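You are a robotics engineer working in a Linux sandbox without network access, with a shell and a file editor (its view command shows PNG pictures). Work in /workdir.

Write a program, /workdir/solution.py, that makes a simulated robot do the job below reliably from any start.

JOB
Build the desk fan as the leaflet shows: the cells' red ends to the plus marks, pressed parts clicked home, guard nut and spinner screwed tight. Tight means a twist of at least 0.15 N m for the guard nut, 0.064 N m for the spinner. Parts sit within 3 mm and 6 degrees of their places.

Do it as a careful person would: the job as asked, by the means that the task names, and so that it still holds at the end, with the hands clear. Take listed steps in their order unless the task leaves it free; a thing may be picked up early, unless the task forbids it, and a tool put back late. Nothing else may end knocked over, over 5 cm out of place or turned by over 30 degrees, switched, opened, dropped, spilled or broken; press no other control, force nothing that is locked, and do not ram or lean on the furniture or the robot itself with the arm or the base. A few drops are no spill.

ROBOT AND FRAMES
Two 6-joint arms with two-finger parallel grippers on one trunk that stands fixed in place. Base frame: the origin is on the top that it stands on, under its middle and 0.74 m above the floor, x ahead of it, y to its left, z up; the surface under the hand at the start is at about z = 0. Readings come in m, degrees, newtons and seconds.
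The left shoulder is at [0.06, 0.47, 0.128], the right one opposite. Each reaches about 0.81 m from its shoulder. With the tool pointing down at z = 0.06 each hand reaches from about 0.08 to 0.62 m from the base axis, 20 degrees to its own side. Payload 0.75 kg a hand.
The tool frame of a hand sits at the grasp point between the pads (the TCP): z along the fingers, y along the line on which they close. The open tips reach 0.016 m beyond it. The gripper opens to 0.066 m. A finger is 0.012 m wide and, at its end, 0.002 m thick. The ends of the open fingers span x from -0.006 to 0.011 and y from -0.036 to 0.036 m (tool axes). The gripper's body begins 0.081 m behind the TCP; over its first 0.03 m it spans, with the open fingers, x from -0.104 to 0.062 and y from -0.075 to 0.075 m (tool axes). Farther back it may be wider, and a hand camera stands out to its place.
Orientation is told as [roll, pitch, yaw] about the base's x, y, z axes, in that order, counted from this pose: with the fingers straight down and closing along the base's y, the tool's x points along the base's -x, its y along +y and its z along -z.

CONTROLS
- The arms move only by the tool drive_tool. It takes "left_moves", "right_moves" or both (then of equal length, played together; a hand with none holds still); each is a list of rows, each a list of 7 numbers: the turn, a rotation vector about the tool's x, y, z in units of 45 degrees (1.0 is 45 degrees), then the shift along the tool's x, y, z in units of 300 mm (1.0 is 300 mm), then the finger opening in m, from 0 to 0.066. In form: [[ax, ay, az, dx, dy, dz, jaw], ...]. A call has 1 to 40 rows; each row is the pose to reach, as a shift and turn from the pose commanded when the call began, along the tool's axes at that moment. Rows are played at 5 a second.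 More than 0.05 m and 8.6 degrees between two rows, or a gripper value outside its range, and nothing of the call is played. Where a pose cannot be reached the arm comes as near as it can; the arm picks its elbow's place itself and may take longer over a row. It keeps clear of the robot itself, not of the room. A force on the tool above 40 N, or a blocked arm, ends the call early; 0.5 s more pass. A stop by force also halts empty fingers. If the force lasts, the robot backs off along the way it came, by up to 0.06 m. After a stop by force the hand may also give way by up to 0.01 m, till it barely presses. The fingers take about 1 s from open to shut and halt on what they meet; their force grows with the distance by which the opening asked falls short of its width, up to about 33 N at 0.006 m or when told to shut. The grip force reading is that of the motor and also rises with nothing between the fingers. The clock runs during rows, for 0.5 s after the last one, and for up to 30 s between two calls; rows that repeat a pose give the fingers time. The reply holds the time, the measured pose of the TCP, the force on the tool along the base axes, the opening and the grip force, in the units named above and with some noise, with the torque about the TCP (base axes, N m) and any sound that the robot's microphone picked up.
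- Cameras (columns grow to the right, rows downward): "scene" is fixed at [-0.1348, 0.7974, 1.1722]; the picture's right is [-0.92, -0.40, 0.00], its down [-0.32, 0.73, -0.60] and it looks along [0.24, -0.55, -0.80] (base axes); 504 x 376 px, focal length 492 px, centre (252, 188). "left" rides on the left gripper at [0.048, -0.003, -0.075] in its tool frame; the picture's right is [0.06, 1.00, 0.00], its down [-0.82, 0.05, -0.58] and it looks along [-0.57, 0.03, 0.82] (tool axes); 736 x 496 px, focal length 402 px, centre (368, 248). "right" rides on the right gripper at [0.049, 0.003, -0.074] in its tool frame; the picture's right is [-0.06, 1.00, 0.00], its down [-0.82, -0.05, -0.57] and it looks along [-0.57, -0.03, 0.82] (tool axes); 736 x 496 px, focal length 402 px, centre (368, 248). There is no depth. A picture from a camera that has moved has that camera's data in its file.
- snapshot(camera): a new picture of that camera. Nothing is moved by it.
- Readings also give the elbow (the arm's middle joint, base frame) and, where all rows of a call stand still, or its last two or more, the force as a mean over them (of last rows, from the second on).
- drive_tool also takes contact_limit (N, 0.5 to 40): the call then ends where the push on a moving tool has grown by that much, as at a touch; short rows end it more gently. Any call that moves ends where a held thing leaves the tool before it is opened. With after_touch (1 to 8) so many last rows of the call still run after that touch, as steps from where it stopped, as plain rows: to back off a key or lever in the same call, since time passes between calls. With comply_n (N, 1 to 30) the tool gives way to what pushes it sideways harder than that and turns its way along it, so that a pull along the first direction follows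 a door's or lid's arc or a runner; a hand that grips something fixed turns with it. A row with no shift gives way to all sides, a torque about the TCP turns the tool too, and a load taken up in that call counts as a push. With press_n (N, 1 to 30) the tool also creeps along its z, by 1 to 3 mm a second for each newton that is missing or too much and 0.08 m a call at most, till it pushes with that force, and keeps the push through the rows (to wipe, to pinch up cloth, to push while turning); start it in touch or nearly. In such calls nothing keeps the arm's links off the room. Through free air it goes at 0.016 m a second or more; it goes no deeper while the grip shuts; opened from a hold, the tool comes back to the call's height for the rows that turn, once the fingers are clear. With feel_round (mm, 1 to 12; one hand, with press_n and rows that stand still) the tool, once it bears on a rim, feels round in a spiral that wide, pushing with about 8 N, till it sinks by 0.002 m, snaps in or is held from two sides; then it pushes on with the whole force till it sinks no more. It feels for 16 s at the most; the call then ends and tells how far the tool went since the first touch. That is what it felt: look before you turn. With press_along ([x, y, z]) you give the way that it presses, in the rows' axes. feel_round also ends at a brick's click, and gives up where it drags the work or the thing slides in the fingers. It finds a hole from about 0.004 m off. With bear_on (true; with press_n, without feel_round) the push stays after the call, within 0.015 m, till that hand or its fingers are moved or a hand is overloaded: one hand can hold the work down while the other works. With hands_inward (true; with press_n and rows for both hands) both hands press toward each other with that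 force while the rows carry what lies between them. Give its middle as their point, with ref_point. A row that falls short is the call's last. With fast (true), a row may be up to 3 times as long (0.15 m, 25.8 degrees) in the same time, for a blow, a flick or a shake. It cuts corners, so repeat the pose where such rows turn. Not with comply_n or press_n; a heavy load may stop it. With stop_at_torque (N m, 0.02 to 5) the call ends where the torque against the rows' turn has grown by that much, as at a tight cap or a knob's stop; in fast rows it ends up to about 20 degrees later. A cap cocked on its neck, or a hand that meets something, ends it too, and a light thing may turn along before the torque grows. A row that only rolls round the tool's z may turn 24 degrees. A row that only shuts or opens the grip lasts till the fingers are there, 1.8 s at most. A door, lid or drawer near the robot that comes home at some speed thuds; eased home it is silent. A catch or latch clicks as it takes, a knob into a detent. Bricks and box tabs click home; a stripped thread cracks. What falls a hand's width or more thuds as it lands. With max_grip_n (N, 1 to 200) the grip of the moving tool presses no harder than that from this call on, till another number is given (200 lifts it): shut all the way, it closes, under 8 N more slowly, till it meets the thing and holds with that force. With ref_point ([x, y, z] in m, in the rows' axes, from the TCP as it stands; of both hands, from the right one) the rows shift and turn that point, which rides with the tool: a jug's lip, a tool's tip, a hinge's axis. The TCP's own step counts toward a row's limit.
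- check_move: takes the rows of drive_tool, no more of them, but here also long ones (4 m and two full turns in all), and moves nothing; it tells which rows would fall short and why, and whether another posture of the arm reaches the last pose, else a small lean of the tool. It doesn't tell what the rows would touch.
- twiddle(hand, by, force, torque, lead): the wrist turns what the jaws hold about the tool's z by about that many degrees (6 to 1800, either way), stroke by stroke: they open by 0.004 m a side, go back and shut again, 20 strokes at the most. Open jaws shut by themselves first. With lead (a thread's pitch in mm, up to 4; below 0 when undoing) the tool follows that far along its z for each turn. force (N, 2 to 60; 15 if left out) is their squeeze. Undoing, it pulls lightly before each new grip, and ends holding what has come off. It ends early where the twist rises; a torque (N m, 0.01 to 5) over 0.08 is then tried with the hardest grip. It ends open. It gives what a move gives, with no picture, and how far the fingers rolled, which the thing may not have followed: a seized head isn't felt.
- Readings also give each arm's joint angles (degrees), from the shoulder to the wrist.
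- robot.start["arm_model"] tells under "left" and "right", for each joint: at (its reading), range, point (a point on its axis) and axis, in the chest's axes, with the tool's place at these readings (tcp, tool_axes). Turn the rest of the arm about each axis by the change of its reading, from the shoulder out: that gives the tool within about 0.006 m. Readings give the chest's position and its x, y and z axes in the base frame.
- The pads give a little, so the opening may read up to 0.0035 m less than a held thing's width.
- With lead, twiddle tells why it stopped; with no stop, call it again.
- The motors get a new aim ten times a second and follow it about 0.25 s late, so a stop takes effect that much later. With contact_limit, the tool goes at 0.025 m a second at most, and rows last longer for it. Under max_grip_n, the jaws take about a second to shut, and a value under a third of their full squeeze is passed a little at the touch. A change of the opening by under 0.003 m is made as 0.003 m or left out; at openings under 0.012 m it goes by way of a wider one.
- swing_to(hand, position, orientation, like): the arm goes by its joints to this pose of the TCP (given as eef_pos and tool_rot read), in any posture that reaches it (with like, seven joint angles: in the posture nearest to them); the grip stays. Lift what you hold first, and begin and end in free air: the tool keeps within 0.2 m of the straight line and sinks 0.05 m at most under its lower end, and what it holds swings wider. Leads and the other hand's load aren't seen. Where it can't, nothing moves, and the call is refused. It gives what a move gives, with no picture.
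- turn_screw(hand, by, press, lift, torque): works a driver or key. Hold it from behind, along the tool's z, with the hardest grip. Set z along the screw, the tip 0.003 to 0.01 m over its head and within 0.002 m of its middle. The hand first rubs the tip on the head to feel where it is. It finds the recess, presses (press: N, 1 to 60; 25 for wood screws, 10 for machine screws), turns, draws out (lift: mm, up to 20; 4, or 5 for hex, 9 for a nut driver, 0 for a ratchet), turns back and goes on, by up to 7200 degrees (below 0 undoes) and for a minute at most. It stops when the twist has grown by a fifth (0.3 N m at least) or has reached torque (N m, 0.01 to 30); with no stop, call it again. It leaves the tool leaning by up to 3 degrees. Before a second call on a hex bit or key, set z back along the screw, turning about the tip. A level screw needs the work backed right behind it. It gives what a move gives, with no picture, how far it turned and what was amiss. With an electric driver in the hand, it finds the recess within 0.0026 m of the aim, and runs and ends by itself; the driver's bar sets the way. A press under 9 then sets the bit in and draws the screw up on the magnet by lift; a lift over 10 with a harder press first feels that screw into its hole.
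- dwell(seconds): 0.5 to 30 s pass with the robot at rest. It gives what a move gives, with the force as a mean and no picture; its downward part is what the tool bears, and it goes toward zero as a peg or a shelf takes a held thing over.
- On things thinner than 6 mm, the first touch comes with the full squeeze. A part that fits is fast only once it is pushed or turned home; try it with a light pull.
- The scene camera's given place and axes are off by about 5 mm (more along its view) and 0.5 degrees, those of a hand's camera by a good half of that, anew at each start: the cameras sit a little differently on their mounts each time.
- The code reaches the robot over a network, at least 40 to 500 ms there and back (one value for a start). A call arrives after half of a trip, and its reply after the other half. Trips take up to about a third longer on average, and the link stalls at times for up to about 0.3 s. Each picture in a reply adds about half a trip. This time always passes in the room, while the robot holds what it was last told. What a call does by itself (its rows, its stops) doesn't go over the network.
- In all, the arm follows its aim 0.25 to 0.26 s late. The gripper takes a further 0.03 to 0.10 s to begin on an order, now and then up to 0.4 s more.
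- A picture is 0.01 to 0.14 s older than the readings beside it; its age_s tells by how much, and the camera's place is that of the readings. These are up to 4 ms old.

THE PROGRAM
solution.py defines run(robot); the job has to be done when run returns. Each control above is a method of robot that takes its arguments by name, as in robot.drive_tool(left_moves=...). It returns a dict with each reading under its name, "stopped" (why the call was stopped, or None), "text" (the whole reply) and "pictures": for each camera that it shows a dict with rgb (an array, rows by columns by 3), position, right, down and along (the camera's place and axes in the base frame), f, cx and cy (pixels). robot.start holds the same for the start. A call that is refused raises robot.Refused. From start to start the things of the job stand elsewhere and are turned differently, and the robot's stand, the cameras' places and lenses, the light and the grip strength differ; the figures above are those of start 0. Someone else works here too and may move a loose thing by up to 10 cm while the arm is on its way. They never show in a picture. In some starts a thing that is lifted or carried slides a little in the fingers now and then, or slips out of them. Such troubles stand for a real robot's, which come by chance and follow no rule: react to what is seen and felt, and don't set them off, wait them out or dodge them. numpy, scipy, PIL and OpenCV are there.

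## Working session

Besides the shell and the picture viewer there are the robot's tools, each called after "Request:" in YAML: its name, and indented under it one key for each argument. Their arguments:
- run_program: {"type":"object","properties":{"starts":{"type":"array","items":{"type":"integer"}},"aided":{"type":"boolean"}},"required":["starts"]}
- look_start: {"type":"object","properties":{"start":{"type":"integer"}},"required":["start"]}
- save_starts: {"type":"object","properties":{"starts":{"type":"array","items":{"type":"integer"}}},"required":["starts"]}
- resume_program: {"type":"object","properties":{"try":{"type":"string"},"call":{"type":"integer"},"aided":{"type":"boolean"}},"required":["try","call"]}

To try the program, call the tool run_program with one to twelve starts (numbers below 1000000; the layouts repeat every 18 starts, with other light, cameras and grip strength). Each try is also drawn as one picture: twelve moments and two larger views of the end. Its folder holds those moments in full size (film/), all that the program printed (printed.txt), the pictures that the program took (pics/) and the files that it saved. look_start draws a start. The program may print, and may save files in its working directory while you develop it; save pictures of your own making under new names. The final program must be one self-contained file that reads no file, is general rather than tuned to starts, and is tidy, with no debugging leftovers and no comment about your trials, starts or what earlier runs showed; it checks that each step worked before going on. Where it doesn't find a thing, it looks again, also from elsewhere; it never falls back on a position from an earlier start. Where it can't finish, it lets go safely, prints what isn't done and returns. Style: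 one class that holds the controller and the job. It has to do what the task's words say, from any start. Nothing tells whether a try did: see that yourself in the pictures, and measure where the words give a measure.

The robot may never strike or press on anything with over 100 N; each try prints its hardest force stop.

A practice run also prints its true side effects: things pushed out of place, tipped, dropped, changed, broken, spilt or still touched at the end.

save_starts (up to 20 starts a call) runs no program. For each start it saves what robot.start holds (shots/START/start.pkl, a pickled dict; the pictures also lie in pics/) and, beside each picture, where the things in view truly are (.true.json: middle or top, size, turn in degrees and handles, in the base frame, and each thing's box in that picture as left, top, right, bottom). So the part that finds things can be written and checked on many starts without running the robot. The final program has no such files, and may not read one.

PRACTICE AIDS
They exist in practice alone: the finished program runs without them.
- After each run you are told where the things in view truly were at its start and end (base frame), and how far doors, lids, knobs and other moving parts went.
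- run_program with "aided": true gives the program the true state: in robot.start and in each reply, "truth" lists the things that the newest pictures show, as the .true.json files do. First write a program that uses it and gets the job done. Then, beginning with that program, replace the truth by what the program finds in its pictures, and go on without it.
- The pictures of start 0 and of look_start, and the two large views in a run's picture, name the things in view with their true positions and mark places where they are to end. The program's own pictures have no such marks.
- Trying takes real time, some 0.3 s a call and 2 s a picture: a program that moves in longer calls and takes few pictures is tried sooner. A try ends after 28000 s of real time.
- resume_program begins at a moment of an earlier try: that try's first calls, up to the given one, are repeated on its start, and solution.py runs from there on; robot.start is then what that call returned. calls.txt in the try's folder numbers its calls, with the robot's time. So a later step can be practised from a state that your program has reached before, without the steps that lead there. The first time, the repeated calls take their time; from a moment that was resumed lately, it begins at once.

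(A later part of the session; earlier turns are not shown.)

```bash
cd /workdir; cat src/60_builder.py
```

```text
# ---------------------------------------------------------------- the robot and the job

ON_MAT = (40, 40, 0.3, 0.1, 0.1, 30)
POLE = np.array([disc(52, 900)] + [disc(r, top, at[:2]) for at in SHOULDERS.values() for r, top in ((105, 30), (80, 190))])
PARENTS = {"pod": "yoke", "back guard": "pod", "nut": "pod", "propeller": "pod", "spinner": "pod",
           "front guard": "back guard", "clip": "back guard", "cap": "front guard"}


def upright(t, z=0.0):
    return shift(*t[:2, 3], z) @ rot_z(yaw_of(t))


def raised(t, height):
    return shift(z=height) @ t


class FanBuilder:
    def __init__(self, robot):
        self.robot, self.reply = robot, robot.start
        self.arms = [self.new_arm(name) for name in SHOULDERS]
        self.parts, self.sightings, self.heard = [], [], []
        self.leaflet = None

    # ------------------------------------------------------------ readings and plain moves

    def new_arm(self, name):
        read = self.read_tool(name)
        return SimpleNamespace(name=name, mount=inverse(read) @ make_view(self.reply["pictures"][name]).pose,
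                               offsets=np.zeros(12), doubt=np.diag(OFFSET_SIGMAS ** 2), aim=read, adrift=True,
                               sag=SAG.copy(), jaw=WIDEST, part=None, grip=None)

    def call(self, control, **arguments):
        self.reply = getattr(self.robot, control)(**arguments)
        self.heard += [str(value) for key, value in self.reply.items() if "sound" in key or "heard" in key]

    def read_tool(self, name):
        rot = Rotation.from_euler("xyz", self.reply[name + "_tool_rot"], degrees=True).as_matrix()
        return pose(rot, 1000 * np.array(self.reply[name + "_eef_pos"])) @ DOWN

    def read_joints(self, arm):
        return solve(arm.name, self.read_tool(arm.name))

    def joints(self, arm):
        return self.read_joints(arm) + arm.offsets[:6]

    def tool(self, arm):
        """Where the tool truly is."""
        return forward(arm.name, self.joints(arm))

    def gap(self, arm):
        return 1000 * self.reply[arm.name + "_grip_width"]

    def play(self, arm, aims, **options):
        """Commands one tool pose a row. False tells that the arm was stopped or fell short."""
        steps, last, longer = [], arm.aim, 3 if options.get("fast") else 1
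        for aim in aims:
            move = twist_of(inverse(last) @ aim)
            count = int(np.ceil(max(norm(move[:3]) / 49, norm(move[3:]) / 8.4, 0.5) / longer))
            steps += [last @ from_twist(move * k / count) for k in range(1, count + 1)]
            last = aim
        for first in range(0, len(steps), 40):
            moves = [twist_of(inverse(arm.aim) @ step) for step in steps[first:first + 40]]
            rows = [np.r_[move[3:] / 45, move[:3] / 300, arm.jaw / 1000].tolist() for move in moves]
            self.call("drive_tool", **{arm.name + "_moves": rows}, **options)
            arm.aim = steps[first + len(rows) - 1]
            if self.reply["stopped"] or any("as far as" in key for key in self.reply):
                arm.aim, arm.adrift = self.read_tool(arm.name), True
                return False
        return True

    def take_command(self, arm):
        """Makes the commanded pose known again after a call that changed it by itself."""
        read = self.read_tool(arm.name)
        angles = Rotation.from_matrix((read @ DOWN)[:3, :3]).as_euler("xyz", degrees=True)
        try:
            self.call("swing_to", hand=arm.name, position=(read[:3, 3] / 1000).tolist(), orientation=angles.tolist())
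        except self.robot.Refused:
            return
        arm.aim, arm.adrift = read, False

    def follow(self, arm, path, rest=2, free=True):
        """Takes the joints along a path, leading each by its sag and its play, and rests them there."""
        start = here = self.joints(arm)
        heading, aims = np.zeros(6), []
        for q in path:
            moving = np.abs(q - here) > STILL
            heading, here = np.where(moving, np.sign(q - here), heading), np.where(moving, q, here)
            aims.append(here - arm.offsets[:6] + arm.sag + heading * PLAY)
        if rest:
            aims += aims[-1:] * (rest - 1) + [aims[-1] - heading * PLAY * (0, 1, 1, 0, 0, 0)]
        done = self.play(arm, [forward(arm.name, aim) for aim in aims])
        if done and free and rest and not arm.adrift:
            trust = ramp(np.abs(here - start).max(), -20, 15)
            arm.sag = np.clip(arm.sag + trust * (here - self.joints(arm)), SAG - 2, SAG + 2)
        return done

    def glide(self, arm, goal, speed=12, rest=2, free=True):
        """Takes the tool straight to a pose."""
        start = self.tool(arm)
        count = 1 + int(norm(goal[:3, 3] - start[:3, 3]) / 15 + norm(turn_of(inverse(start) @ goal)) / 10)
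        return self.follow(arm, paced(arm.name, straight(arm.name, start, goal, count), speed), rest, free)

    def sink(self, arm, goal, within=0.5, deep=1.0):
        """Comes down on a pose in ever shorter steps, and trims what is left with the waist and the wrist."""
        for _ in range(9):
            tips = shift(*carry(self.tool(arm), (0, 0, TIP_Z)))
            miss = tips[:3, 3] - carry(goal, (0, 0, TIP_Z))
            if abs(miss[2]) > deep:
                self.glide(arm, raised(goal, 6 if miss[2] > 10 else 2.5 if miss[2] > 4 else 0.3 if miss[2] > 0 else 1))
            elif norm(miss[:2]) > within:
                q = self.joints(arm)
                q[[0, 4]] -= 0.8 * np.linalg.solve(joint_twists(arm.name, q, tips)[:2, [0, 4]], miss[:2])
                self.follow(arm, [q])
            else:
                return True
        return False

    def roll(self, arm, by, pace=24, **options):
        """Turns the wrist alone."""
        count = int(np.ceil(abs(by) / pace))
        aims = [arm.aim @ rot_z(by * k / count) for k in range(1, count + 1)]
        return self.play(arm, aims + aims[-1:] * 3, fast=pace > 8, **options)

    def set_jaw(self, arm, width, **options):
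        arm.jaw = float(np.clip(width, 0, WIDEST))
        self.play(arm, [arm.aim] * 2, **options)

    def push(self, arm, goal, force, rows=6):
        """Bears down toward a pose with a force that grows to so many N, without a side load."""
        q = solve(arm.name, goal)
        down = joint_twists(arm.name, q, shift(*carry(goal, (PAD_X, 0, TIP_Z))))[2] * -np.degrees(1) / 1000
        give = np.degrees(down * force / STIFFNESS)
        play = arm.sag + PLAY * np.where(np.abs(down) > 0.05, np.sign(down), 0)
        start, end = solve(arm.name, arm.aim), q - arm.offsets[:6] + play + give
        return self.play(arm, [forward(arm.name, start + (end - start) * min(k / rows, 1)) for k in range(1, rows + 3)])

    # ------------------------------------------------------------ keeping clear

    def standing(self, *without):
        """The things on the mat or in the fan, but for those named."""
        return [p for p in self.parts if p.state in ("loose", "fitted") and all(p is not other for other in without)]

    def clearance(self, arm, tool, gap, held=None, ignore=()):
        """The least distance of the hand and of a held (part, pose in the hand) from the things round it."""
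        balls = hand_balls(gap)
        if held:
            points = carry(held[1], rim_points(held[0].kind.blocks))
            balls = np.vstack([balls, np.c_[points, np.zeros(len(points))]])
        points = carry(tool, balls[:, :3])
        things = [(p.kind.blocks, p.pose) for p in self.standing(*ignore, held and held[0])]
        room = np.min([distances(*thing, points) for thing in things + [(POLE, np.eye(4))]], axis=0)
        if self.leaflet is not None:
            room = np.minimum(room, (np.c_[points, np.ones(len(points))] @ self.leaflet.T).max(1))
        return (room - balls[:, 3]).min()

    def lifted(self, arm, tool, level):
        """The pose raised to a level, and drawn toward the shoulder as far as it takes to reach there."""
        high = raised(tool, max(level - tool[2, 3], 0))
        inward = unit(np.r_[SHOULDERS[arm.name][:2] - tool[:2, 3], 0])
        for pull in range(0, 200, 10):
            if solve(arm.name, shift(*pull * inward) @ high)[2] > JOINT_RANGE[0, 2]:
                return shift(*pull * inward) @ high
        return tool

    def travel(self, arm, goal, rest=2):
        """Goes up, over and down to a pose by the lowest way that is clear."""
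        if arm.adrift:
            self.take_command(arm)
        start, held = self.tool(arm), arm.part and (arm.part, arm.grip)
        ways = []
        for level in (0, 70, 100, 130, 160, 190, 220, 250, 280):
            ends = [self.lifted(arm, end, level) for end in (start, goal)]
            over = np.linspace(*[solve(arm.name, end) for end in ends], 16)
            tools = [forward(arm.name, q) for q in over]
            room = min(min(self.clearance(arm, tool, WIDEST, held), tool[2, 3] - 30) for tool in tools)
            ways.append((min(room, 25) - level / 100, ends, over))
            if room >= 25:
                break
        _, ends, over = max(ways, key=lambda way: way[0])
        legs = [straight(arm.name, start, ends[0], 6), over, straight(arm.name, ends[1], goal, 6)]
        return self.follow(arm, [q for leg in legs if np.ptp(leg, axis=0).max() > 0.01 or leg is over
                                 for q in paced(arm.name, leg, 35)], rest)

    def park(self, arm):
        self.travel(arm, shift(*(SHOULDERS[arm.name] * (1, 0.93, 0) + (220, 0, 200))) @ DOWN, rest=0)

    # ------------------------------------------------------------ looking

    def look(self, arm):
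        view = make_view(self.robot.snapshot(camera=arm.name)["pictures"][arm.name])
        view.arm, view.joints, view.gap = arm, self.read_joints(arm), self.gap(arm)
        return self.orient(view)

    def orient(self, view):
        """Gives the view the camera's pose as the present calibration has it."""
        arm = view.arm
        view.tool, view.read = forward(arm.name, view.joints + arm.offsets[:6]), camera_of(arm, view.joints)
        slopes = np.c_[joint_twists(arm.name, view.joints + arm.offsets[:6], view.read), np.eye(6)]
        view.sigmas = np.sqrt(np.diag(slopes @ arm.doubt @ slopes.T) + (1.5 * SIGHT_SIGMAS) ** 2)
        view.pose = view.read.copy()
        view.mask = finger_mask(view, view.tool, view.gap)
        return view

    def scenery(self, *without):
        return [body(p.kind.shape, p.pose, free=False, grow=1.5) for p in self.standing(*without)]

    def sight(self, view, part, reach=12, keep=True):
        """Fits a part that stands on the mat to the view, from where it is believed to be."""
        item, others = body(part.kind.shape, part.pose), self.scenery(part)
        view.pose = view.read.copy()
        if reach > 12:
            middle = carry(item.pose, (0, 0, part.kind.height / 2))
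            pixels, _ = best_shift(view, item, others, reach)
            item.pose = shift(*cast(view, project(view, middle) + pixels, middle[2]) - middle) @ item.pose
        ties = [tie(None, item, upright(item.pose, part.pose[2, 3]), ON_MAT), tie(None, view, view.read, view.sigmas)]
        found = fit([(view, item)], ties, others, (12, 6, 3) if view.sigmas[3:].max() < 1 else (16, 12, 8, 5, 3))[0]
        found.pose, found.body = upright(view.read @ inverse(view.pose) @ item.pose, part.pose[2, 3]), item
        if keep and found.share > 0.6 and found.count > 40:
            self.sightings.append(sighting(view, item, others, part.spot))
        return found

    def sight_fingers(self, view):
        """Finds the camera's place in the hand from the fingers in the picture."""
        view.mask, view.pose = None, view.read.copy()
        item = body(fingers_shape(view.gap), view.tool, free=False)
        pixels, _ = best_shift(view, item, [], 36)
        view.pose = view.pose @ shift(*-pixels / 4)
        found = fit([(view, item)], [tie(None, view, view.read, OFFSET_SIGMAS[6:])], reaches=(16, 10, 6, 3))[0]
        if found.share > 0.7:
            self.sightings.append(sighting(view, item, [], None))
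        return found


    def sight_held(self, view, sigmas=(2, 0.4, 2, 2, 4, 2), reaches=(16, 10, 6, 3)):
        """Measures how the part lies in the hand."""
        arm = view.arm
        view.pose, view.free = view.read.copy(), False
        item = body(arm.part.kind.shape, view.tool @ arm.grip)
        about = inverse(arm.grip) @ shift(PAD_X, 0, TIP_Z - 2)
        found = fit([(view, item)], [tie(None, item, item.pose, sigmas, about)], reaches=reaches)[0]
        found.grip, found.body, view.free = inverse(view.tool) @ item.pose, item, True
        return found

    def sight_fan(self, view, reaches=(10, 6, 3)):
        """Fits the fan as far as it is built, and moves it to where the hand sees it."""
        arm, view.pose = view.arm, view.read.copy()
        built = [p for p in self.parts if p.state == "fitted"]
        bodies = {id(p): body(p.kind.shape, p.pose) for p in built}
        ties = [tie(None, view, view.read, view.sigmas)]
        for p in built:
            if p.parent is None:
                ties.append(tie(None, bodies[id(p)], upright(p.pose), (3, 3, 0.3, 0.1, 0.1, 3)))
            else:
                ties.append(tie(bodies[id(p.parent)], bodies[id(p)], inverse(p.parent.pose) @ p.pose, p.sigmas))
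        held = [body(arm.part.kind.shape, view.tool @ arm.grip, free=False, grow=1.0)] if arm.part else []
        found = fit([(view, item) for item in bodies.values()], ties, held, reaches, most=350)
        for p, own in zip(built, found):
            own.pose, own.body, own.part = view.read @ inverse(view.pose) @ bodies[id(p)].pose, bodies[id(p)], p
        return found

    # ------------------------------------------------------------ handling

    def grasp_pose(self, hold, lean):
        """The tool's pose in the part's frame, with the fingers leaning about the line on which they close."""
        return raised(hold.tips, 5 * abs(np.sin(np.radians(lean)))) @ rot_y(lean) @ shift(-PAD_X, 0, -TIP_Z)

    def opening_for(self, arm, part, hold, tool):
        """The jaw opening that leaves most room round the fingers, and that room."""
        rooms = [(min(min(self.clearance(arm, raised(tool, up), gap, ignore=[part]) for up in (0, 15)), (gap - hold.width) / 2), gap)
                 for gap in np.minimum(hold.width + np.array([20, 12, 7]), WIDEST)]
        return max(rooms)[::-1]

    def choose(self, part, goals, leans=(0,)):
        """The best hand and grip to take the part to one of the goal poses, or None."""
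        plans = []
        for arm in self.arms:
            for hold in part.kind.grips:
                for lean in leans:
                    grasp = self.grasp_pose(hold, lean)
                    tool = part.pose @ grasp
                    reach = min(slack(arm.name, tool), slack(arm.name, raised(tool, 35)))
                    if reach < 0:
                        continue
                    turns = ALL_ROUND if part.kind.period == 0 else np.arange(0, 360, part.kind.period)
                    ease = max(min(slack(arm.name, raised(goal @ rot_z(turn) @ grasp, up)) for up in (0, part.kind.entry + 25))
                               for goal in goals for turn in turns[::3 if len(turns) > 6 else 1])
                    gap, room = self.opening_for(arm, part, hold, tool)
                    if ease > 0 and room > 1.5:
                        score = (min(room, 8) + min(reach, 20) / 5 + min(ease, 20) / 5 - abs(lean) / 3
                                 - abs(solve(arm.name, tool)[5]) / 100)
                        plans.append(SimpleNamespace(score=score, arm=arm, hold=hold, grasp=grasp, gap=gap))
        return max(plans, key=lambda plan: plan.score, default=None)

    def pick(self, part, plan):
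        arm = plan.arm
        over = max(part.kind.height + 8 - carry(plan.grasp, (PAD_X, 0, TIP_Z))[2], 15) if part.name != "yoke" else 15
        over = min(over, 25)
        arm.jaw = WIDEST
        self.travel(arm, self.lifted(arm, part.pose @ plan.grasp, (part.pose @ plan.grasp)[2, 3] + 60))
        found = self.sight(self.look(arm), part, 40)
        self.report("pick far", part, found)
        part.pose = self.same_way(part, found.pose)
        arm.jaw = plan.gap
        self.glide(arm, raised(part.pose @ plan.grasp, over), speed=20, rest=2)
        found = self.sight(self.look(arm), part)
        self.report("pick near", part, found)
        part.pose = self.same_way(part, found.pose)
        self.sink(arm, part.pose @ plan.grasp, within=0.5)
        before = self.tool(arm)
        self.set_jaw(arm, 0)
        self.play(arm, [arm.aim] * 2)
        self.say("gap", self.gap(arm), self.reply[arm.name + "_finger_force"], "miss", twist_of(inverse(part.pose @ plan.grasp) @ before), "moved", twist_of(inverse(before) @ self.tool(arm)))
        arm.part, arm.grip, part.state = part, inverse(before) @ part.pose, "held"
        arm.grip[1, 3] = inverse(plan.grasp)[1, 3]
        self.glide(arm, raised(self.tool(arm), 35), rest=2)
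        found = self.sight_held(self.look(arm))
        self.say("held", found.share, found.count, twist_of(inverse(shift(PAD_X, 0, 15)) @ found.grip @ inverse(arm.grip) @ shift(PAD_X, 0, 15)), "gap", self.gap(arm), self.reply[arm.name + "_ft_force"])
        return found

    def same_way(self, part, seen):
        """A round part keeps the turn that it was given, since none can be seen."""
        return seen if part.kind.period else shift(*seen[:3, 3]) @ rot_z(yaw_of(part.pose))

    def best_turn(self, arm, goal):
        """Of the turns in which the held part fits its goal, the one that suits the arm best."""
        part = arm.part
        turns = ALL_ROUND if part.kind.period == 0 else np.arange(0, 360, part.kind.period)

        def score(turn):
            tool = goal @ rot_z(turn) @ inverse(arm.grip)
            reach = min(slack(arm.name, raised(tool, up)) for up in (0, part.kind.entry + 25))
            room = self.clearance(arm, raised(tool, 8), self.gap(arm) + 8)
            return min(reach, 12) + 10 * min(reach, 0) + min(room, 6) - abs(solve(arm.name, tool)[5]) / 60
        return rot_z(max(turns, key=score))

    def let_go(self, arm, by=14):
        self.set_jaw(arm, self.gap(arm) + by)
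        arm.part = None

    def set_down(self, arm, goal):
        part = arm.part
        goal = goal @ self.best_turn(arm, goal)
        tool = goal @ inverse(arm.grip)
        self.travel(arm, raised(tool, 25))
        self.sink(arm, raised(tool, 2), within=1.0)
        self.glide(arm, raised(tool, -1.5), free=False)
        part.pose, part.state, part.spot = upright(self.tool(arm) @ arm.grip), "loose", SimpleNamespace(pose=goal)
        self.let_go(arm)
        self.glide(arm, raised(self.tool(arm), 45), speed=20, rest=2)
```

```bash
cd /workdir; cat dev/devkit.py dev/aided.py dev/e1.py dev/e5.py dev/e4.py dev/nv.py dev/show.py dev/vis.py
```

```text
# ---- dev only
import pickle, time, sys, os
np.set_printoptions(suppress=True, linewidth=200, precision=2)
TRUE = {'weighted foot':'foot','long cell':'cell','battery lid':'lid','speed knob':'knob','yoke':'yoke','motor pod':'pod','back guard':'back guard','guard nut':'nut','three-blade propeller':'propeller','spinner':'spinner','front guard':'front guard','rim clip':'clip','centre cap':'cap'}
OUT = open('dev.txt', 'a')
class Spy:
    def __init__(s, robot): s._r = robot; s.start = robot.start; s.Refused = robot.Refused; s.n = 0; s.shot = None; s.log = []
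    def __getattr__(s, name):
        def f(**kw):
            s.n += 1
            r = getattr(s._r, name)(**kw)
            if name == 'snapshot': s.shot = r
            else:
                s.log.append((s.n, name, kw, {k: v for k, v in r.items() if k not in ('pictures', 'truth')}))
                extra = {k: v for k, v in r.items() if v and not (k.startswith(('left_', 'right_', 'chest')) or 'joints allow' in k or k in ('text', 'clock', 'pictures', 'truth', 'stops so far'))}
                if extra: print('   #%d %s %s' % (s.n, name, str(extra)[:500]), file=OUT, flush=True)
            return r
        return f
class Dev(FanBuilder):
    def __init__(s, robot, resume=None):
        s.shots = 0; s.tag = ''; s.t0 = time.time()
        if resume: s.robot = Spy(robot); s.restore('/workdir/runs/%s.pkl' % resume); s.call('dwell', seconds=0.5)
        else: super().__init__(Spy(robot))
    def look(s, arm):
        v = super().look(arm); s.shots += 1; v.name = '%03d_%s_%s' % (s.shots, arm.name[0], s.tag); v.truth = s.robot.shot.get('truth')
        p = s.robot.shot['pictures'][arm.name]; v.raw = p['rgb']
        pickle.dump(dict(pic=p, arm={k: x for k, x in vars(arm).items() if k != 'part'}, held=arm.part and arm.part.name, joints=v.joints, gap=v.gap, truth=v.truth, n=s.robot.n,
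                         parts=[(q.name, q.state, q.pose) for q in s.parts], tools={a.name: s.tool(a) for a in s.arms}), open(v.name + '.pkl', 'wb'))
        return v
    def say(s, *a): print('[%d t%.0f r%.0f]' % (s.robot.n, s.reply['clock'], time.time() - s.t0), *[round(float(x), 2) if isinstance(x, float) else x for x in a], file=OUT, flush=True)
    def checkpoint(s, name):
        st = {k: v for k, v in vars(s).items() if k not in ('robot', 'reply', 't0')}
        pickle.dump(st, open('cp_%s.pkl' % name, 'wb')); s.say('checkpoint', name)
    def restore(s, path):
        vars(s).update(pickle.load(open(path, 'rb')))
        for p in s.parts: p.kind = KIT[p.name]
    def finish(s): pickle.dump(s.robot.log, open('log.pkl', 'wb'))
    def report(s, what, part, f): s.say(what, part.name, 'share %.2f outline %.2f n %d' % (f.share, f.outline, f.count), twist_of(inverse(part.pose) @ f.pose)[[0, 1, 5]])
def tp(t): return shift(t['centre'][0]*1000, t['centre'][1]*1000, 4 if t['name']=='long cell' and t['centre'][2]>.011 else 0) @ rot_z(t['yaw'])
class E(Dev):
    def learn(s, truth):
        for t in truth or []:
            if t['name'] in TRUE and not any(p.name == TRUE[t['name']] and norm((p.true - tp(t))[:2, 3]) < 12 for p in s.parts):
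                s.parts.append(SimpleNamespace(name=TRUE[t['name']], kind=KIT[TRUE[t['name']]], pose=tp(t), true=tp(t), state='loose', parent=None, spot=SimpleNamespace(pose=tp(t))))
    def vantage(s, arm, target, dist, yaw, lean, pitch=0):
        az = bearing(np.array(target) - SHOULDERS[arm.name])
        R = rot_z(az) @ rot_y(-pitch) @ rot_z(yaw) @ DOWN @ rot_y(lean)
        cam = R @ arm.mount
        ray = cam[:3, :3] @ unit([0, -0.2, 1])
        return shift(*(np.array(target) - ray * dist - cam[:3, 3])) @ R
    def survey(s):
        s.learn(s.reply.get('truth')); views = []
        s.leaflet = np.array([[-.81, 0, .59, .81 * 440], [0, 1, 0, -290], [0, -1, 0, -200], [0, 0, 1, -270]])
        for arm in s.arms: s.park(arm)
        foot = [p for p in s.parts if p.name == 'foot'][0]
        for arm, sg in zip(s.arms, (1, -1)):
            s.tag = 'survey'; mine = []
            for x, y, d, yaw, lean, pitch in ((470, 400, 380, 0, 10, 0), (260, 330, 330, 60, 0, 0), (150, 170, 350, 0, 10, 0), (240, 60, 330, -70, 15, 0), (400, 120, 330, -140, 20, 15), (400, 100, 350, -20, 0, 0)):
                goal = s.vantage(arm, (x, sg * y, 0), d, sg * yaw, lean, pitch)
                if slack(arm.name, goal) < 0 or s.clearance(arm, goal, 66) < 20: s.say('skip', x, y, slack(arm.name, goal), s.clearance(arm, goal, 66)); continue
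                s.travel(arm, goal); v = s.look(arm); s.learn(v.truth); mine.append(v)
            c = foot.pose[:3, 3]
            for yaw, lean, pitch, d in ((0, 0, 10, 200), (90, 10, 20, 180), (150, 0, 30, 170), (-90, 10, 20, 180)):
                for extra in (0, 10, 20, 30):
                    goal = s.vantage(arm, c, d, sg * yaw, lean, pitch + extra)
                    if slack(arm.name, goal) > 0 and s.clearance(arm, goal, 66) > 25:
                        s.tag = 'foot'; s.travel(arm, goal); mine.append(s.look(arm)); break
            s.park(arm); views += mine
            [s.sight_fingers(s.orient(v)) for v in mine[:2]]
        fing = list(s.sightings)
        calibrate(s.arms, s.sightings)
        for rnd in range(2):
            s.sightings = list(fing)
            for v in views:
                s.orient(v)
                for p in s.parts:
                    if p.name == 'foot' or (rnd and p.name in ('back guard', 'front guard')):
                        px = project(v, p.pose[:3, 3])
                        if 30 < px[0] < 706 and 20 < px[1] < 400: s.sight(v, p, 70 if rnd == 0 else 14)
            calibrate(s.arms, s.sightings)
            for p in s.parts:
                if any(x.spot is p.spot for x in s.sightings): p.pose = upright(p.spot.pose)
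        for a in s.arms: s.say(a.name, a.offsets, max(x.misfit for x in s.sightings))
        for p in s.parts:
            if any(x.spot is p.spot for x in s.sightings): s.say(p.name, twist_of(inverse(p.true) @ p.spot.pose))
    def part(s, name, state='loose'): return [p for p in s.parts if p.name == name and p.state == state][0]
    def other(s, arm): return s.arms[arm is s.arms[0]]
    def observe(s, arm, target, tag, dist=215, pitch=42):
        o = s.other(arm); goal = s.vantage(o, target, dist, 0, 0, pitch); o.jaw = 66
        if norm((goal - s.tool(o))[:3, 3]) > 25: s.travel(o, goal)
        t = s.tag; s.tag = t + '_' + tag; v = s.look(o); s.tag = t
    def status(s, arm, goal, what):
        d = s.tool(arm) @ arm.grip; A = rot_z(-s.joints(arm)[0])[:3, :3]
        s.say(what, 'off', A @ (d[:3, 3] - goal[:3, 3]), A @ turn_of(d @ inverse(goal)), 'F', np.round(A @ s.reply[arm.name + '_ft_force'], 1), 'gap', s.gap(arm))
    def refit(s, arm, goal_of):
        v = s.look(arm); h = s.sight_held(v, (1, .25, 1, .7, 1.5, 1), (8, 5, 3))
        s.say('  held %.2f %d' % (h.share, h.count), twist_of(inverse(arm.grip) @ h.grip))
        if h.share > .5: arm.grip = h.grip if arm.part.kind.period else h.grip @ rot_z(-yaw_of(inverse(arm.grip) @ h.grip))
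        old = goal_of(); F = s.sight_fan(v)
        for f in F: f.part.pose = f.pose
        s.say('  fan', ' '.join('%s %.2f/%d' % (f.part.name, f.share, f.count) for f in F), twist_of(inverse(old) @ goal_of()))
    def line_up(s, name, k=0, watch=True):
        part = s.part(name); foot = s.part('foot', 'fitted'); s.tag = name.replace(' ', '')
        parent = s.part(PARENTS.get(name, 'foot'), 'fitted'); seat = part.kind.seats[k]
        plan = s.choose(part, [foot.pose @ seat]); arm = plan.arm
        s.say('---', name, arm.name, plan.gap); s.park(s.other(arm))
        s.pick(part, plan)
        seat = seat @ s.best_turn(arm, foot.pose @ seat)
        part.parent, part.seat, part.sigmas = parent, seat, (.3, .3, .5, .3, .3, .5)
        goal_of = lambda: upright(parent.pose @ inverse(parent.seat) @ seat, seat[2, 3])
        tool = lambda up: raised(goal_of(), up) @ inverse(arm.grip)
        e = part.kind.entry
        s.travel(arm, tool(e + 22)); s.refit(arm, goal_of)
        if watch: s.observe(arm, carry(goal_of(), (0, 0, e + 5)), 'high')
        s.sink(arm, tool(e + 7)); s.refit(arm, goal_of)
        s.sink(arm, tool(e + 2)); s.status(arm, goal_of(), 'lined up')
        return arm, part, goal_of(), tool
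    def truths(s):
        T = s.robot.shot.get('truth') or []; f = [t for t in T if t['name'] == 'weighted foot']
        if f:
            F = inverse(tp(f[0])); s.say('  truth foot', f[0]['centre'], f[0]['yaw'], [(TRUE[t['name']], carry(F, 1000 * np.array(t['centre'])).round(1).tolist(), round(wrap(t['yaw'] - f[0]['yaw']), 1)) for t in T if t['name'] in TRUE and t is not f[0] and norm(carry(F, 1000 * np.array(t['centre']))[:2]) < 100])
    def done(s, arm, part, goal, by=14, watch=True):
        s.push(arm, s.tool(arm), 0, 3)
        part.pose, part.state = goal, 'fitted'
        s.let_go(arm, by); s.glide(arm, raised(s.tool(arm), 45), speed=20, rest=2)
        F = s.sight_fan(s.look(arm))
        for f in F: f.part.pose = f.pose
        s.say('  after', ' '.join('%s %.2f/%d' % (f.part.name, f.share, f.count) for f in F), 'rel', twist_of(inverse(part.seat) @ inverse(s.part('foot', 'fitted').pose) @ part.pose))
        if watch: s.observe(arm, goal[:3, 3], 'done')
        s.truths()
        s.checkpoint(s.tag + str(len([p for p in s.parts if p.name == part.name and p.state == 'fitted'])))
    def press_in(s, name, k=0, by=14, forces=(5, 10, 15, 20, 25, 29), watch=True):
        arm, part, goal, tool = s.line_up(name, k, watch)
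        n0 = len(s.heard)
        for up in np.arange(part.kind.entry - 2, -1, -3):
            s.glide(arm, tool(up), free=False); s.status(arm, goal, 'in %.0f' % up)
            if s.tool(arm)[2, 3] > tool(up)[2, 3] + 4: break
        for force in forces:
            n = len(s.robot.log); at = tool(s.tool(arm)[2, 3] - tool(0)[2, 3])
            s.push(arm, at, force, 3); s.status(arm, goal, 'push %d' % force)
            if len(s.heard) > n0: break
        if watch: s.observe(arm, goal[:3, 3], 'pressed')
        s.done(arm, part, goal, by, watch)
    def screw_on(s, name, lead, torque, watch=True, by=360, calls=6):
        arm, part, goal, tool = s.line_up(name, 0, watch)
        for up in np.arange(part.kind.entry - 1, -1, -2):
            s.glide(arm, tool(up), free=False); s.status(arm, goal, 'in %.0f' % up)
            if s.tool(arm)[2, 3] > tool(up)[2, 3] + 3: break
        s.push(arm, tool(s.tool(arm)[2, 3] - tool(0)[2, 3]), 3, 3); s.status(arm, goal, 'push')
        s.checkpoint(s.tag + '_on')
        if watch: s.observe(arm, goal[:3, 3], 'on', 190, 30)
        for k in range(calls):
            s.call('twiddle', hand=arm.name, by=by, lead=lead, torque=torque); s.status(arm, goal, 'twiddle'); s.say(s.reply['text'][-600:].replace('\n', ' | ')[:0], s.read_joints(arm))
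            if watch: s.observe(arm, goal[:3, 3], 'tw', 190, 30); s.truths()
            if s.reply['stopped']: break
        arm.jaw = s.gap(arm); s.take_command(arm)
        s.done(arm, part, goal, 6, watch)
    def wrist(s, arm, goal, what):
        t = s.tool(arm); A = rot_z(-s.joints(arm)[0])[:3, :3]
        s.say(what, 'tool', A @ (carry(t, (0, 0, TIP_Z)) - goal[:3, 3]), 'e', solve(arm.name, arm.aim) - s.read_joints(arm), 'roll %.1f' % s.read_joints(arm)[5], 'M', s.reply[arm.name + '_moment'][2], 'F', np.round(A @ s.reply[arm.name + '_ft_force'], 1), 'gap', s.gap(arm), s.reply[arm.name + '_finger_force'])
def run(robot):
    s = E(robot)
    try:
        s.survey(); s.checkpoint('survey')
        foot = s.part('foot'); s.tag = 'foot'
        site = shift(215, 45) @ rot_z(180)
        plan = s.choose(foot, [site], (0, 15, -15))
        s.pick(foot, plan); s.set_down(plan.arm, site)
        f = s.sight(s.look(plan.arm), foot, 30); s.report('set', foot, f)
        foot.pose, foot.state, foot.seat = f.pose, 'fitted', np.eye(4); s.checkpoint('foot')
        s.press_in('cell', 0, by=5); s.press_in('cell', 1, by=5)
        s.press_in('lid'); s.press_in('knob')
    finally: s.finish()
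def run(robot):
    s = E(robot, '015_start2/cp_near')
    try:
        arm = s.arms[1]; part = arm.part; goal = upright(part.parent.pose, 95.3)
        s.roll(arm, 110, step=8, stop_at_torque=0.1); s.wrist(arm, goal, 'stop')
        s.take_command(arm); s.wrist(arm, goal, 'taken'); s.look(arm); s.truths()
        s.done(arm, part, goal, 8, False)
        s.press_in('propeller', forces=(3, 8, 14), watch=False)
        arm, part, goal, tool = s.line_up('spinner', 0, False)
        for up in np.arange(part.kind.entry - 1, -1, -2):
            s.glide(arm, tool(up), free=False); s.status(arm, goal, 'in %.0f' % up)
            if s.tool(arm)[2, 3] > tool(up)[2, 3] + 3: break
        s.push(arm, tool(s.tool(arm)[2, 3] - tool(0)[2, 3]), 3, 3); s.status(arm, goal, 'push'); s.look(arm); s.truths()
        s.checkpoint('spinner_on')
    finally: s.finish()
def run(robot):
    s = E(robot, '009_start2/cp_survey')
    try:
        for arm in s.arms:
            for p in s.parts:
                if (p.pose[1, 3] > 0) != (arm.name == 'left') or p.name in ('foot', 'back guard', 'propeller') or p.pose[0, 3] < 220 and p.name == 'cell': continue
                s.tag = 'm_' + p.name.replace(' ', ''); big = p.kind.blocks[:, 2].max(); d = 125 + big * .6
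                c = carry(p.pose, (0, 0, p.kind.height / 2)); n = 0
                for yaw, lean, pitch in ((0, 0, 0), (100, 0, 0), (-100, 0, 0), (150, 0, 30), (-150, -20, 10), (60, -20, 15), (-60, -25, 0), (0, 20, 10), (0, -25, 0), (90, 0, 20)):
                    goal = s.vantage(arm, c, d, yaw, lean, pitch)
                    if slack(arm.name, goal) > 0 and s.clearance(arm, goal, 66) > 12 and carry(goal, hand_balls(66)[:, :3])[:, 2].min() > 15 and n < 7:
                        s.travel(arm, goal); s.look(arm); n += 1
                s.say(p.name, n)
            s.park(arm)
    finally: s.finish()
from pfit import *
TRUE = {'weighted foot':'foot','long cell':'cell','battery lid':'lid','speed knob':'knob','yoke':'yoke','motor pod':'pod','back guard':'back guard','guard nut':'nut','three-blade propeller':'propeller','spinner':'spinner','front guard':'front guard','rim clip':'clip','centre cap':'cap'}
def nload(f, arms=None):
    d=pickle.load(open(f,'rb')); v=make_view(d['pic']); v.d=d; v.raw=d['pic']['rgb']; v.name=os.path.basename(f)[:-4]
    v.arm=arms[d['arm']['name']] if arms else SimpleNamespace(**d['arm']); v.joints=d['joints']; v.gap=d['gap']; return reorient(v)
def reorient(v):
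    a=v.arm; v.tool,v.read=forward(a.name,v.joints+a.offsets[:6]),camera_of(a,v.joints); v.pose=v.read.copy(); v.mask=finger_mask(v,v.tool,v.gap); v.sigmas=2*SIGHT_SIGMAS
    return v
def files(run,pat='*'): return sorted(glob.glob(f'/workdir/runs/{run}*/[0-9][0-9][0-9]_{pat}.pkl'))
def nearest(v,name):
    return min([p for p in v.d['parts'] if p[0]==name],key=lambda p:norm(project(v,p[2][:3,3])-(368,170)))[2]
import sys,pickle,glob,cv2,numpy as np
sys.path.insert(0,'/workdir/dev'); from mont import mont
# show.py run cols scale x0,y0,x1,y1 n1 n2 ...   (suffix r = turn upside down)
run,cols,scale=sys.argv[1],int(sys.argv[2]),float(sys.argv[3]); x0,y0,x1,y1=map(int,sys.argv[4].split(','))
ims=[];names=[]
for n in sys.argv[5:]:
    f=glob.glob(f'/workdir/runs/{run}*/{int(n.rstrip("r")):03d}_*.pkl')[0]; im=pickle.load(open(f,'rb'))['pic']['rgb'][y0:y1,x0:x1,::-1]
    if n.endswith('r'): im=im[::-1,::-1]
    ims.append((255*(im/255.)**0.85).astype(np.uint8)); names.append(f.split('/')[-1][:-4])
cv2.imwrite('/workdir/dev/m1.png',mont(ims,cols,scale,names))
import sys,pickle,glob,os,time
sys.path.insert(0,'/workdir/dev')
from mont import mont
for _f in sorted(glob.glob('/workdir/src/[1-5]*.py')): exec(compile(open(_f).read(),_f,'exec'))
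np.set_printoptions(suppress=True,linewidth=200,precision=2)
TD=np.diag([-1.,1,-1,1])
def toolpose(r,h): return pose(Rotation.from_euler('xyz',r[h+'_tool_rot'],degrees=True).as_matrix(),1000*np.array(r[h+'_eef_pos']))@TD
def load(f):
    d=pickle.load(open(f,'rb')); v=make_view(d['pic']); v.d=d; v.raw=d['pic']['rgb']; v.hand=d['cam']; v.name=os.path.basename(f)[:-4]
    if v.hand!='scene': v.tool=toolpose(d['last'],v.hand); v.gap=d['last'][v.hand+'_grip_width']*1000
    return v
def tpose(t,z=0): return shift(t['centre'][0]*1000,t['centre'][1]*1000,z)@rot_z(t['yaw'])
def draw(v,bodies,others=(),scale=2,crop=None,gamma=0.8,most=1500,img=None):
    im=(255*((v.raw if img is None else img)[...,::-1]/255.)**gamma).astype(np.uint8)
    S=[measure(v,b,list(bodies)+list(others),3,most) for b in bodies]
    S=[s for s in S if s is not None]
    if crop=='auto' and S:
        P=np.vstack([s.pixels for s in S]); lo=np.maximum(P.min(0)-12,0).astype(int); hi=(P.max(0)+12).astype(int); crop=(lo[0],lo[1],hi[0],hi[1])
    if crop is None or crop=='auto': crop=(0,0,im.shape[1],im.shape[0])
    im=im[crop[1]:crop[3],crop[0]:crop[2]]
    if scale>20: scale=scale/max(im.shape[:2])
    im=cv2.resize(im,None,fx=scale,fy=scale,interpolation=cv2.INTER_CUBIC)
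    for s in S:
        g,w=misfit(s,1.0)
        for p,ww in zip(s.pixels,w):
            q=((p-crop[:2]+0.5)*scale-0.5)*16
            cv2.circle(im,(int(q[0]),int(q[1])),14,(255,0,255) if ww>0.3 else (0,220,255),-1,cv2.LINE_AA,4)
    return im
def aim(v,point,px):
    """turn the camera about the wrist-ish centre so that point shifts by px"""
    a=unit(carry(inverse(v.pose),point)); b=unit(np.r_[(project(v,point)+px-v.centre)/v.focal,1])
    v.pose=v.pose@spin(np.degrees(np.cross(b,a)))
def ortho(v,T,z,x0,x1,y0,y1,res=8):
    X,Y=np.meshgrid(np.arange(x0,x1,1/res),np.arange(y1,y0,-1/res))
    px=project(v,carry(T,np.dstack([X,Y,0*X+z]))).astype(np.float32)
    im=cv2.remap(np.ascontiguousarray(v.raw[...,::-1]),px,None,cv2.INTER_CUBIC)
    return grid(im,x0,x1,y0,y1,res)
def grid(im,x0,x1,y0,y1,res):
    im=(255*(im/255.)**0.85).astype(np.uint8); o=im.copy()
    for x in range(int(np.ceil(x0/10))*10,int(x1)+1,10):
        c=int(round((x-x0)*res)); cv2.line(o,(c,0),(c,9999),(0,255,255),1); cv2.putText(im,str(x),(c+2,12),0,0.4,(0,0,255)); cv2.putText(o,str(x),(c+2,12),0,0.4,(0,0,255))
    for y in range(int(np.ceil(y0/10))*10,int(y1)+1,10):
        c=int(round((y1-y)*res)); cv2.line(o,(0,c),(9999,c),(0,255,255),1); cv2.putText(im,str(y),(2,c-2),0,0.4,(0,0,255)); cv2.putText(o,str(y),(2,c-2),0,0.4,(0,0,255))
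    return cv2.addWeighted(im,0.65,o,0.35,0)
```

```bash
cd /workdir
cat dev/lay.py; ls runs runs/020_start2 | head -80; tail -70 runs/020_start2/dev.txt | cut -c1-250
```

```text
from vis import *
import json
def truth(i):
    out=[]
    for j in [i]+[k for k in (18,19,21,25,32,36,39,43,50,118,1003,5007) if k%18==i]:
      for c in('scene','left','right'):
        for t in json.load(open(f'../shots/{j}/pics/000_{c}.true.json'))['things']:
            if not any(o['name']==t['name'] and np.hypot(o['centre'][0]-t['centre'][0],o['centre'][1]-t['centre'][1])<0.01 for o in out): out.append(t)
    return out
if __name__=='__main__':
    ims=[]
    for i in range(18):
        s=0.42; im=np.full((int(760*s),int(1150*s),3),255,np.uint8)
        P=lambda x,y:(int((600-y)*s),int((720-x)*s))
        for y,c in((470,(0,0,200)),(-470,(200,0,0))):
            cv2.circle(im,P(60,y),int(100*s),(0,0,0),1); cv2.circle(im,P(60,y),int(590*s),c,1);cv2.circle(im,P(60,y),int(530*s),c,1)
        cv2.circle(im,P(0,0),int(48*s),(0,0,0),-1)
        T=truth(i)
        for t in T:
            c=np.array(t['centre'])*1000; a,b=np.array(t['size'][:2])*500
            pts=carry(shift(c[0],c[1])@rot_z(t['yaw']),rectangle(-a,a,-b,b,0))
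            col={'weighted foot':(0,0,0),'rim clip':(0,128,255),'long cell':(255,0,0)}.get(t['name'],(0,140,0))
            if 'rest' in t['name']: col=(160,160,160)
            cv2.polylines(im,[np.array([P(*p[:2]) for p in pts])],True,col,1)
            ab={'weighted foot':'F','back guard':'B','front guard':'G','three-blade propeller':'Pr','long cell':'','battery lid':'L','speed knob':'k','yoke':'Y','motor pod':'Po','guard nut':'n','spinner':'s','centre cap':'c'}.get(t['name'],'')
            cv2.putText(im,ab,P(c[0]-8,c[1]+10),0,0.4,(0,0,200))
            if t['name']=='weighted foot':
                q=carry(shift(c[0],c[1])@rot_z(t['yaw']),[(0,33,0),(48,54,0)]); cv2.circle(im,P(*q[0,:2]),3,(0,0,255),-1); cv2.circle(im,P(*q[1,:2]),2,(0,0,0),-1)
                print(i,len(T),'axis',q[0,:2].round(),'yaw',t['yaw'],'dist L,R',np.hypot(q[0,0]-60,q[0,1]-470).round(),np.hypot(q[0,0]-60,q[0,1]+470).round())
        cv2.putText(im,str(i),(5,20),0,0.7,(0,0,0),2); ims.append(im)
    cv2.imwrite('m1.png',mont(ims[:9],3)); cv2.imwrite('m2.png',mont(ims[9:],3))
runs:
002_start0
003_start2
003_start4
004_start4
005_start2
005_start3
007_start2
007_start4
008_start2
009_start2
010_start2
011_start2
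012_start2
013_start2
014_start2
015_start2
016_start2
017_start2
018_start2
019_start2
020_start2

runs/020_start2:
088_r_spinner.pkl
089_r_spinner.pkl
090_r_spinner.pkl
091_r_spinner.pkl
092_r_spinner.pkl
093_r_frontguard.pkl
094_r_frontguard.pkl
095_r_frontguard.pkl
096_r_frontguard.pkl
097_r_frontguard.pkl
098_r_frontguard.pkl
099_r_clip.pkl
100_r_clip.pkl
101_r_clip.pkl
102_r_clip.pkl
103_r_clip.pkl
104_r_clip.pkl
105_r_clip.pkl
106_r_clip.pkl
107_r_clip.pkl
108_r_clip.pkl
109_r_clip.pkl
110_r_clip.pkl
111_r_cap.pkl
112_r_cap.pkl
113_r_cap.pkl
114_r_cap.pkl
115_r_cap.pkl
116_r_cap.pkl
calls.txt
cp_cap1.pkl
cp_clip1.pkl
cp_clip2.pkl
cp_frontguard1.pkl
cp_spinner1.pkl
dev.txt
film
film.png
log.pkl
pics
printed.txt
solution.py
[53 t953 r61] in 12 off [-0.25  0.15  9.27] [0.06 0.25 0.16] F [-7.5  0.2 -6. ] gap 36.4
[54 t954 r62] in 9 off [0.73 0.11 7.84] [ 0.09 -0.02 -0.07] F [4.3 0.1 0.2] gap 36.4
[55 t956 r63] in 6 off [0.26 0.05 3.26] [-0.    0.18 -0.1 ] F [ 9.5 -0.2  2.2] gap 36.4
[56 t957 r64] in 3 off [ 0.4  -0.07  0.66] [ 0.08  0.11 -0.02] F [13.   0.9  3.4] gap 36.4
[57 t958 r65] in 0 off [ 0.36 -0.01 -0.67] [-0.05 -0.04 -0.04] F [13.  -0.2  4.6] gap 36.4
[58 t960 r68] push 3 off [ 0.01  0.04 -0.67] [ 0.03 -0.1  -0.05] F [4.7 0.7 8.5] gap 36.4
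[59 t961 r72] push 6 off [-0.   -0.01 -0.67] [ 0.11 -0.17 -0.05] F [1.1 0.5 8.3] gap 36.4
[63 t966 r78]   after foot 0.54/350 back guard 0.62/350 propeller 0.05/301 front guard 0.79/350 yoke 0.83/24 pod 0.29/42 nut 0.50/80 spinner 0.00/0 rel [-1.11  0.15 -0.85 -0.03 -0.15 -0.33]
[63 t966 r78]   truth foot [0.236, 0.037, 0.017] 145.0 [('back guard', [0.1, 33.0, 114.0], 0.0), ('propeller', [-2.1, 29.1, 119.0], 150.0), ('front guard', [0.1, 33.0, 145.0], -180.0), ('yoke', [-0.7, 32.4, 50.0], 0.0), ('pod', [0.1, 33.0, 92.0], -18
[63 t966 r78] checkpoint frontguard1
[63 t966 r79] --- clip right 35.0
[66 t972 r82] pick far clip share 0.86 outline 1.00 n 101 [ 2.35 -0.9  -1.15]
[68 t974 r83] pick near clip share 0.88 outline 1.00 n 128 [-0.41 -0.03 -1.14]
[75 t983 r87] gap 14.0 32.8 miss [-0.16 -0.45 -0.84 -0.03 -0.1   0.08] moved [ 0.1  0.3  0.  -0.  -0.  -0.1]
[77 t985 r89] held 0.85 68 [ 0.3  -0.08 -0.66  0.37  0.28 -0.01] gap 14.0 [-0.7, -2.2, -2.3]
[79 t991 r94]   held 0.91 68 [0.12 0.21 0.32 0.09 0.01 0.  ]
[79 t991 r94]   fan foot 0.43/115 back guard 0.71/263 propeller 0.02/46 front guard 0.75/350 yoke 0.00/0 pod 0.00/0 nut 0.00/0 spinner 0.00/0 [ 0.28 -0.15  0.    0.    0.    0.  ]
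[89 t1002 r102]   held 0.88 68 [ 0.04  0.03  0.15 -0.04  0.08 -0.  ]
[89 t1002 r103]   fan foot 0.27/99 back guard 0.61/230 propeller 0.04/56 front guard 0.72/350 yoke 0.00/0 pod 0.00/0 nut 0.00/0 spinner 0.00/0 [-0.37  0.1   0.    0.    0.    0.05]
[98 t1014 r110] lined up off [ 1.87  1.29 13.46] [ 0.06 -0.36 -0.06] F [ 2.3 -0.  -0.1] gap 14.0
[99 t1015 r111] in 8 off [ 0.39 -0.03  5.9 ] [-0.02  0.13 -0.12] F [4.9 0.1 0.2] gap 14.0
[100 t1016 r113] in 5 off [0.46 0.08 5.77] [-0.02 -0.09 -0.13] F [0.9 0.5 1.6] gap 14.0
[101 t1017 r114] in 2 off [ 0.21 -0.26  4.65] [-0.01 -0.32 -0.16] F [13.5  1.   6.5] gap 14.0
[102 t1019 r116] push 4 off [-0.73  0.01  0.42] [ 0.17  0.26 -0.08] F [-5.9  1.5  1.1] gap 14.0
   #103 drive_tool {'heard': 'snap, pop'}
[103 t1021 r119] push 7 off [-0.6   2.16 -2.47] [0.21 0.35 0.1 ] F [10.2  1.3 14.2] gap 14.0
[107 t1025 r127]   after foot 0.44/117 back guard 0.66/216 propeller 0.00/49 front guard 0.72/345 yoke 0.00/0 pod 0.00/0 nut 0.00/0 spinner 0.00/0 clip 0.75/118 rel [-0.78 -0.01  0.48 -0.23  0.02  0.18]
[107 t1025 r127]   truth foot [0.236, 0.037, 0.017] 145.0 [('back guard', [-0.7, 32.4, 116.0], 0.0), ('propeller', [-3.4, 29.3, 120.0], 151.0), ('front guard', [-0.7, 32.4, 146.0], -180.0), ('clip', [76.9, 33.1, 137.0], 142.0)]
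[107 t1025 r127] checkpoint clip1
[107 t1025 r127] --- clip right 35.0
[110 t1032 r131] pick far clip share 0.80 outline 1.00 n 101 [ 0.01 -2.45  2.89]
[112 t1035 r133] pick near clip share 0.90 outline 1.00 n 128 [-0.16  0.23  0.18]
[122 t1047 r141] gap 13.6 33.3 miss [ 0.32 -0.    0.5   0.34 -0.17 -0.22] moved [ 0.59  0.31  0.09 -0.1   0.    0.1 ]
[124 t1049 r143] held 0.86 63 [-0.13  0.02 -0.55 -0.04  0.15 -0.  ] gap 13.6 [-2.4, -8.4, -4.5]
[126 t1055 r151]   held 0.94 63 [-0.38  0.14  0.25  0.08  0.06  0.  ]
[126 t1055 r151]   fan foot 0.99/350 back guard 0.85/175 propeller 0.21/149 front guard 0.87/350 yoke 0.00/0 pod 0.00/0 nut 0.36/108 spinner 0.85/41 clip 0.77/93 [-0.34 -0.07  0.    0.    0.   -0.17]
[132 t1062 r156]   held 0.90 63 [ 0.   -0.02  0.03 -0.    0.05  0.  ]
[132 t1062 r157]   fan foot 0.98/350 back guard 0.72/132 propeller 0.25/183 front guard 0.90/350 yoke 0.00/0 pod 0.53/15 nut 0.32/119 spinner 0.77/44 clip 0.77/90 [0.32 0.28 0.   0.   0.   0.02]
[140 t1072 r163] lined up off [ 0.15 -0.48 11.54] [-0.16 -0.03 -0.  ] F [10.5  1.8  2.6] gap 13.6
[141 t1073 r164] in 8 off [ 0.04 -0.44  8.34] [-0.16 -0.03  0.07] F [-0.9  0.1 -1.7] gap 13.6
[142 t1074 r166] in 5 off [-0.62  0.02  3.57] [0.07 0.13 0.04] F [-4.2  0.6 -4.5] gap 13.6
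[143 t1075 r167] in 2 off [-0.28  0.08  1.95] [-0.06 -0.05  0.02] F [ 9.9 -0.6  3.5] gap 13.6
[144 t1077 r169] push 4 off [-0.64 -0.74  0.96] [-0.13  0.16  0.02] F [-0.1 -1.1  5.6] gap 13.6
[145 t1078 r171] push 7 off [-1.66 -3.45 -2.24] [-0.29  0.49 -0.21] F [10.9 -1.7 12.9] gap 13.6
[146 t1080 r174] push 10 off [-2.97 -9.17 -6.44] [-0.46  0.71 -0.64] F [ 5.3 -4.1 11.2] gap 13.6
[147 t1082 r176] push 13 off [ -3.52 -13.87 -10.77] [-0.93  0.98 -1.07] F [ 7.6 -6.8 17.8] gap 13.6
   #148 drive_tool {'heard': 'snap'}
[148 t1083 r178] push 16 off [ -3.97 -18.8  -17.65] [-1.18  1.41 -1.52] F [ 1.4 -9.8 15.5] gap 13.6
[152 t1088 r184]   after foot 0.80/350 back guard 0.56/264 propeller 0.16/317 front guard 0.83/350 yoke 0.42/12 pod 0.28/83 nut 0.41/174 spinner 0.82/45 clip 0.77/90 clip 0.81/129 rel [-0.54  0.88  0.23 -0.04 -0.11  0.2 ]
[152 t1088 r184]   truth foot [0.236, 0.037, 0.017] 145.0 [('back guard', [-0.7, 32.4, 116.0], 0.0), ('propeller', [-3.4, 29.3, 120.0], 150.0), ('front guard', [-0.7, 32.4, 146.0], -180.0), ('pod', [-0.7, 32.4, 93.0], -180.0), ('nut', [-0.7, 32.4, 10
[152 t1088 r184] checkpoint clip2
[152 t1088 r184] --- cap right 58.0
[155 t1095 r188] pick far cap share 0.75 outline 1.00 n 254 [-0.87  2.54  1.88]
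[157 t1098 r189] pick near cap share 0.72 outline 0.99 n 281 [ 0.24 -0.51 -6.16]
[168 t1111 r195] gap 36.7 33.2 miss [-0.19  0.23  1.08 -0.08 -0.45 -0.12] moved [ 0.13 -0.18 -0.1  -0.   -0.    0.  ]
[170 t1113 r197] held 0.79 219 [ 0.14 -0.07 -0.83  0.2  -0.28 -0.01] gap 36.7 [1.3, -0.4, -3.1]
[172 t1119 r203]   held 0.63 219 [-0.07 -0.09  0.46 -0.63 -0.02  0.01]
[172 t1119 r203]   fan foot 0.70/156 back guard 0.63/276 propeller 0.05/197 front guard 0.80/350 yoke 0.45/78 pod 0.39/57 nut 0.34/56 spinner 0.00/0 clip 0.00/0 clip 0.87/39 [-0.58  0.1   0.    0.    0.    0.2 ]
[177 t1125 r207]   held 0.62 219 [-0.02  0.04  0.07  0.08  0.13  0.  ]
[177 t1125 r207]   fan foot 0.78/162 back guard 0.54/328 propeller 0.01/196 front guard 0.77/350 yoke 0.55/104 pod 0.30/86 nut 0.26/39 spinner 0.00/0 clip 0.00/0 clip 0.72/54 [ 0.28 -0.2   0.    0.    0.   -0.04]
[180 t1129 r210] lined up off [-0.2  -0.17  8.85] [-0.08 -0.14 -0.01] F [ 9.5 -0.4  1.6] gap 36.7
[181 t1130 r211] in 5 off [-0.42  0.15  6.39] [ 0.09 -0.   -0.02] F [4.5 0.7 1.2] gap 36.7
[182 t1131 r212] in 2 off [-0.35 -0.52  4.47] [-0.12  0.05 -0.03] F [-5.5 -0.3 -2.3] gap 36.7
[183 t1133 r215] push 4 off [-0.85 -0.11  2.2 ] [-0.07  0.27 -0.04] F [-1.6  0.2  2.4] gap 36.7
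[184 t1134 r219] push 8 off [-1.36  0.01  1.15] [ 0.08  0.51 -0.04] F [ 3.6  1.4 10.4] gap 36.7
   #185 drive_tool {'heard': 'snap'}
[185 t1136 r222] push 12 off [-1.16 -0.13 -0.16] [ 0.1   0.41 -0.05] F [19.9  0.7 23.2] gap 36.7
[189 t1141 r228]   after foot 0.59/333 back guard 0.59/350 propeller 0.05/322 front guard 0.79/350 yoke 0.56/94 pod 0.49/88 nut 0.39/41 spinner 0.00/0 cap 0.75/279 clip 0.00/0 clip 0.72/72 rel [ 0.39 -1.07 -0.12  0.14  0.02  0.24]
[189 t1141 r228]   truth foot [0.236, 0.037, 0.017] 145.0 [('back guard', [0.1, 33.0, 116.0], 0.0), ('propeller', [-3.4, 29.3, 120.0], 150.0), ('front guard', [-0.7, 32.4, 146.0], -180.0), ('yoke', [0.1, 33.0, 50.0], 0.0), ('pod', [-1.3, 33.3, 93.0],
[189 t1141 r228] checkpoint cap1
```

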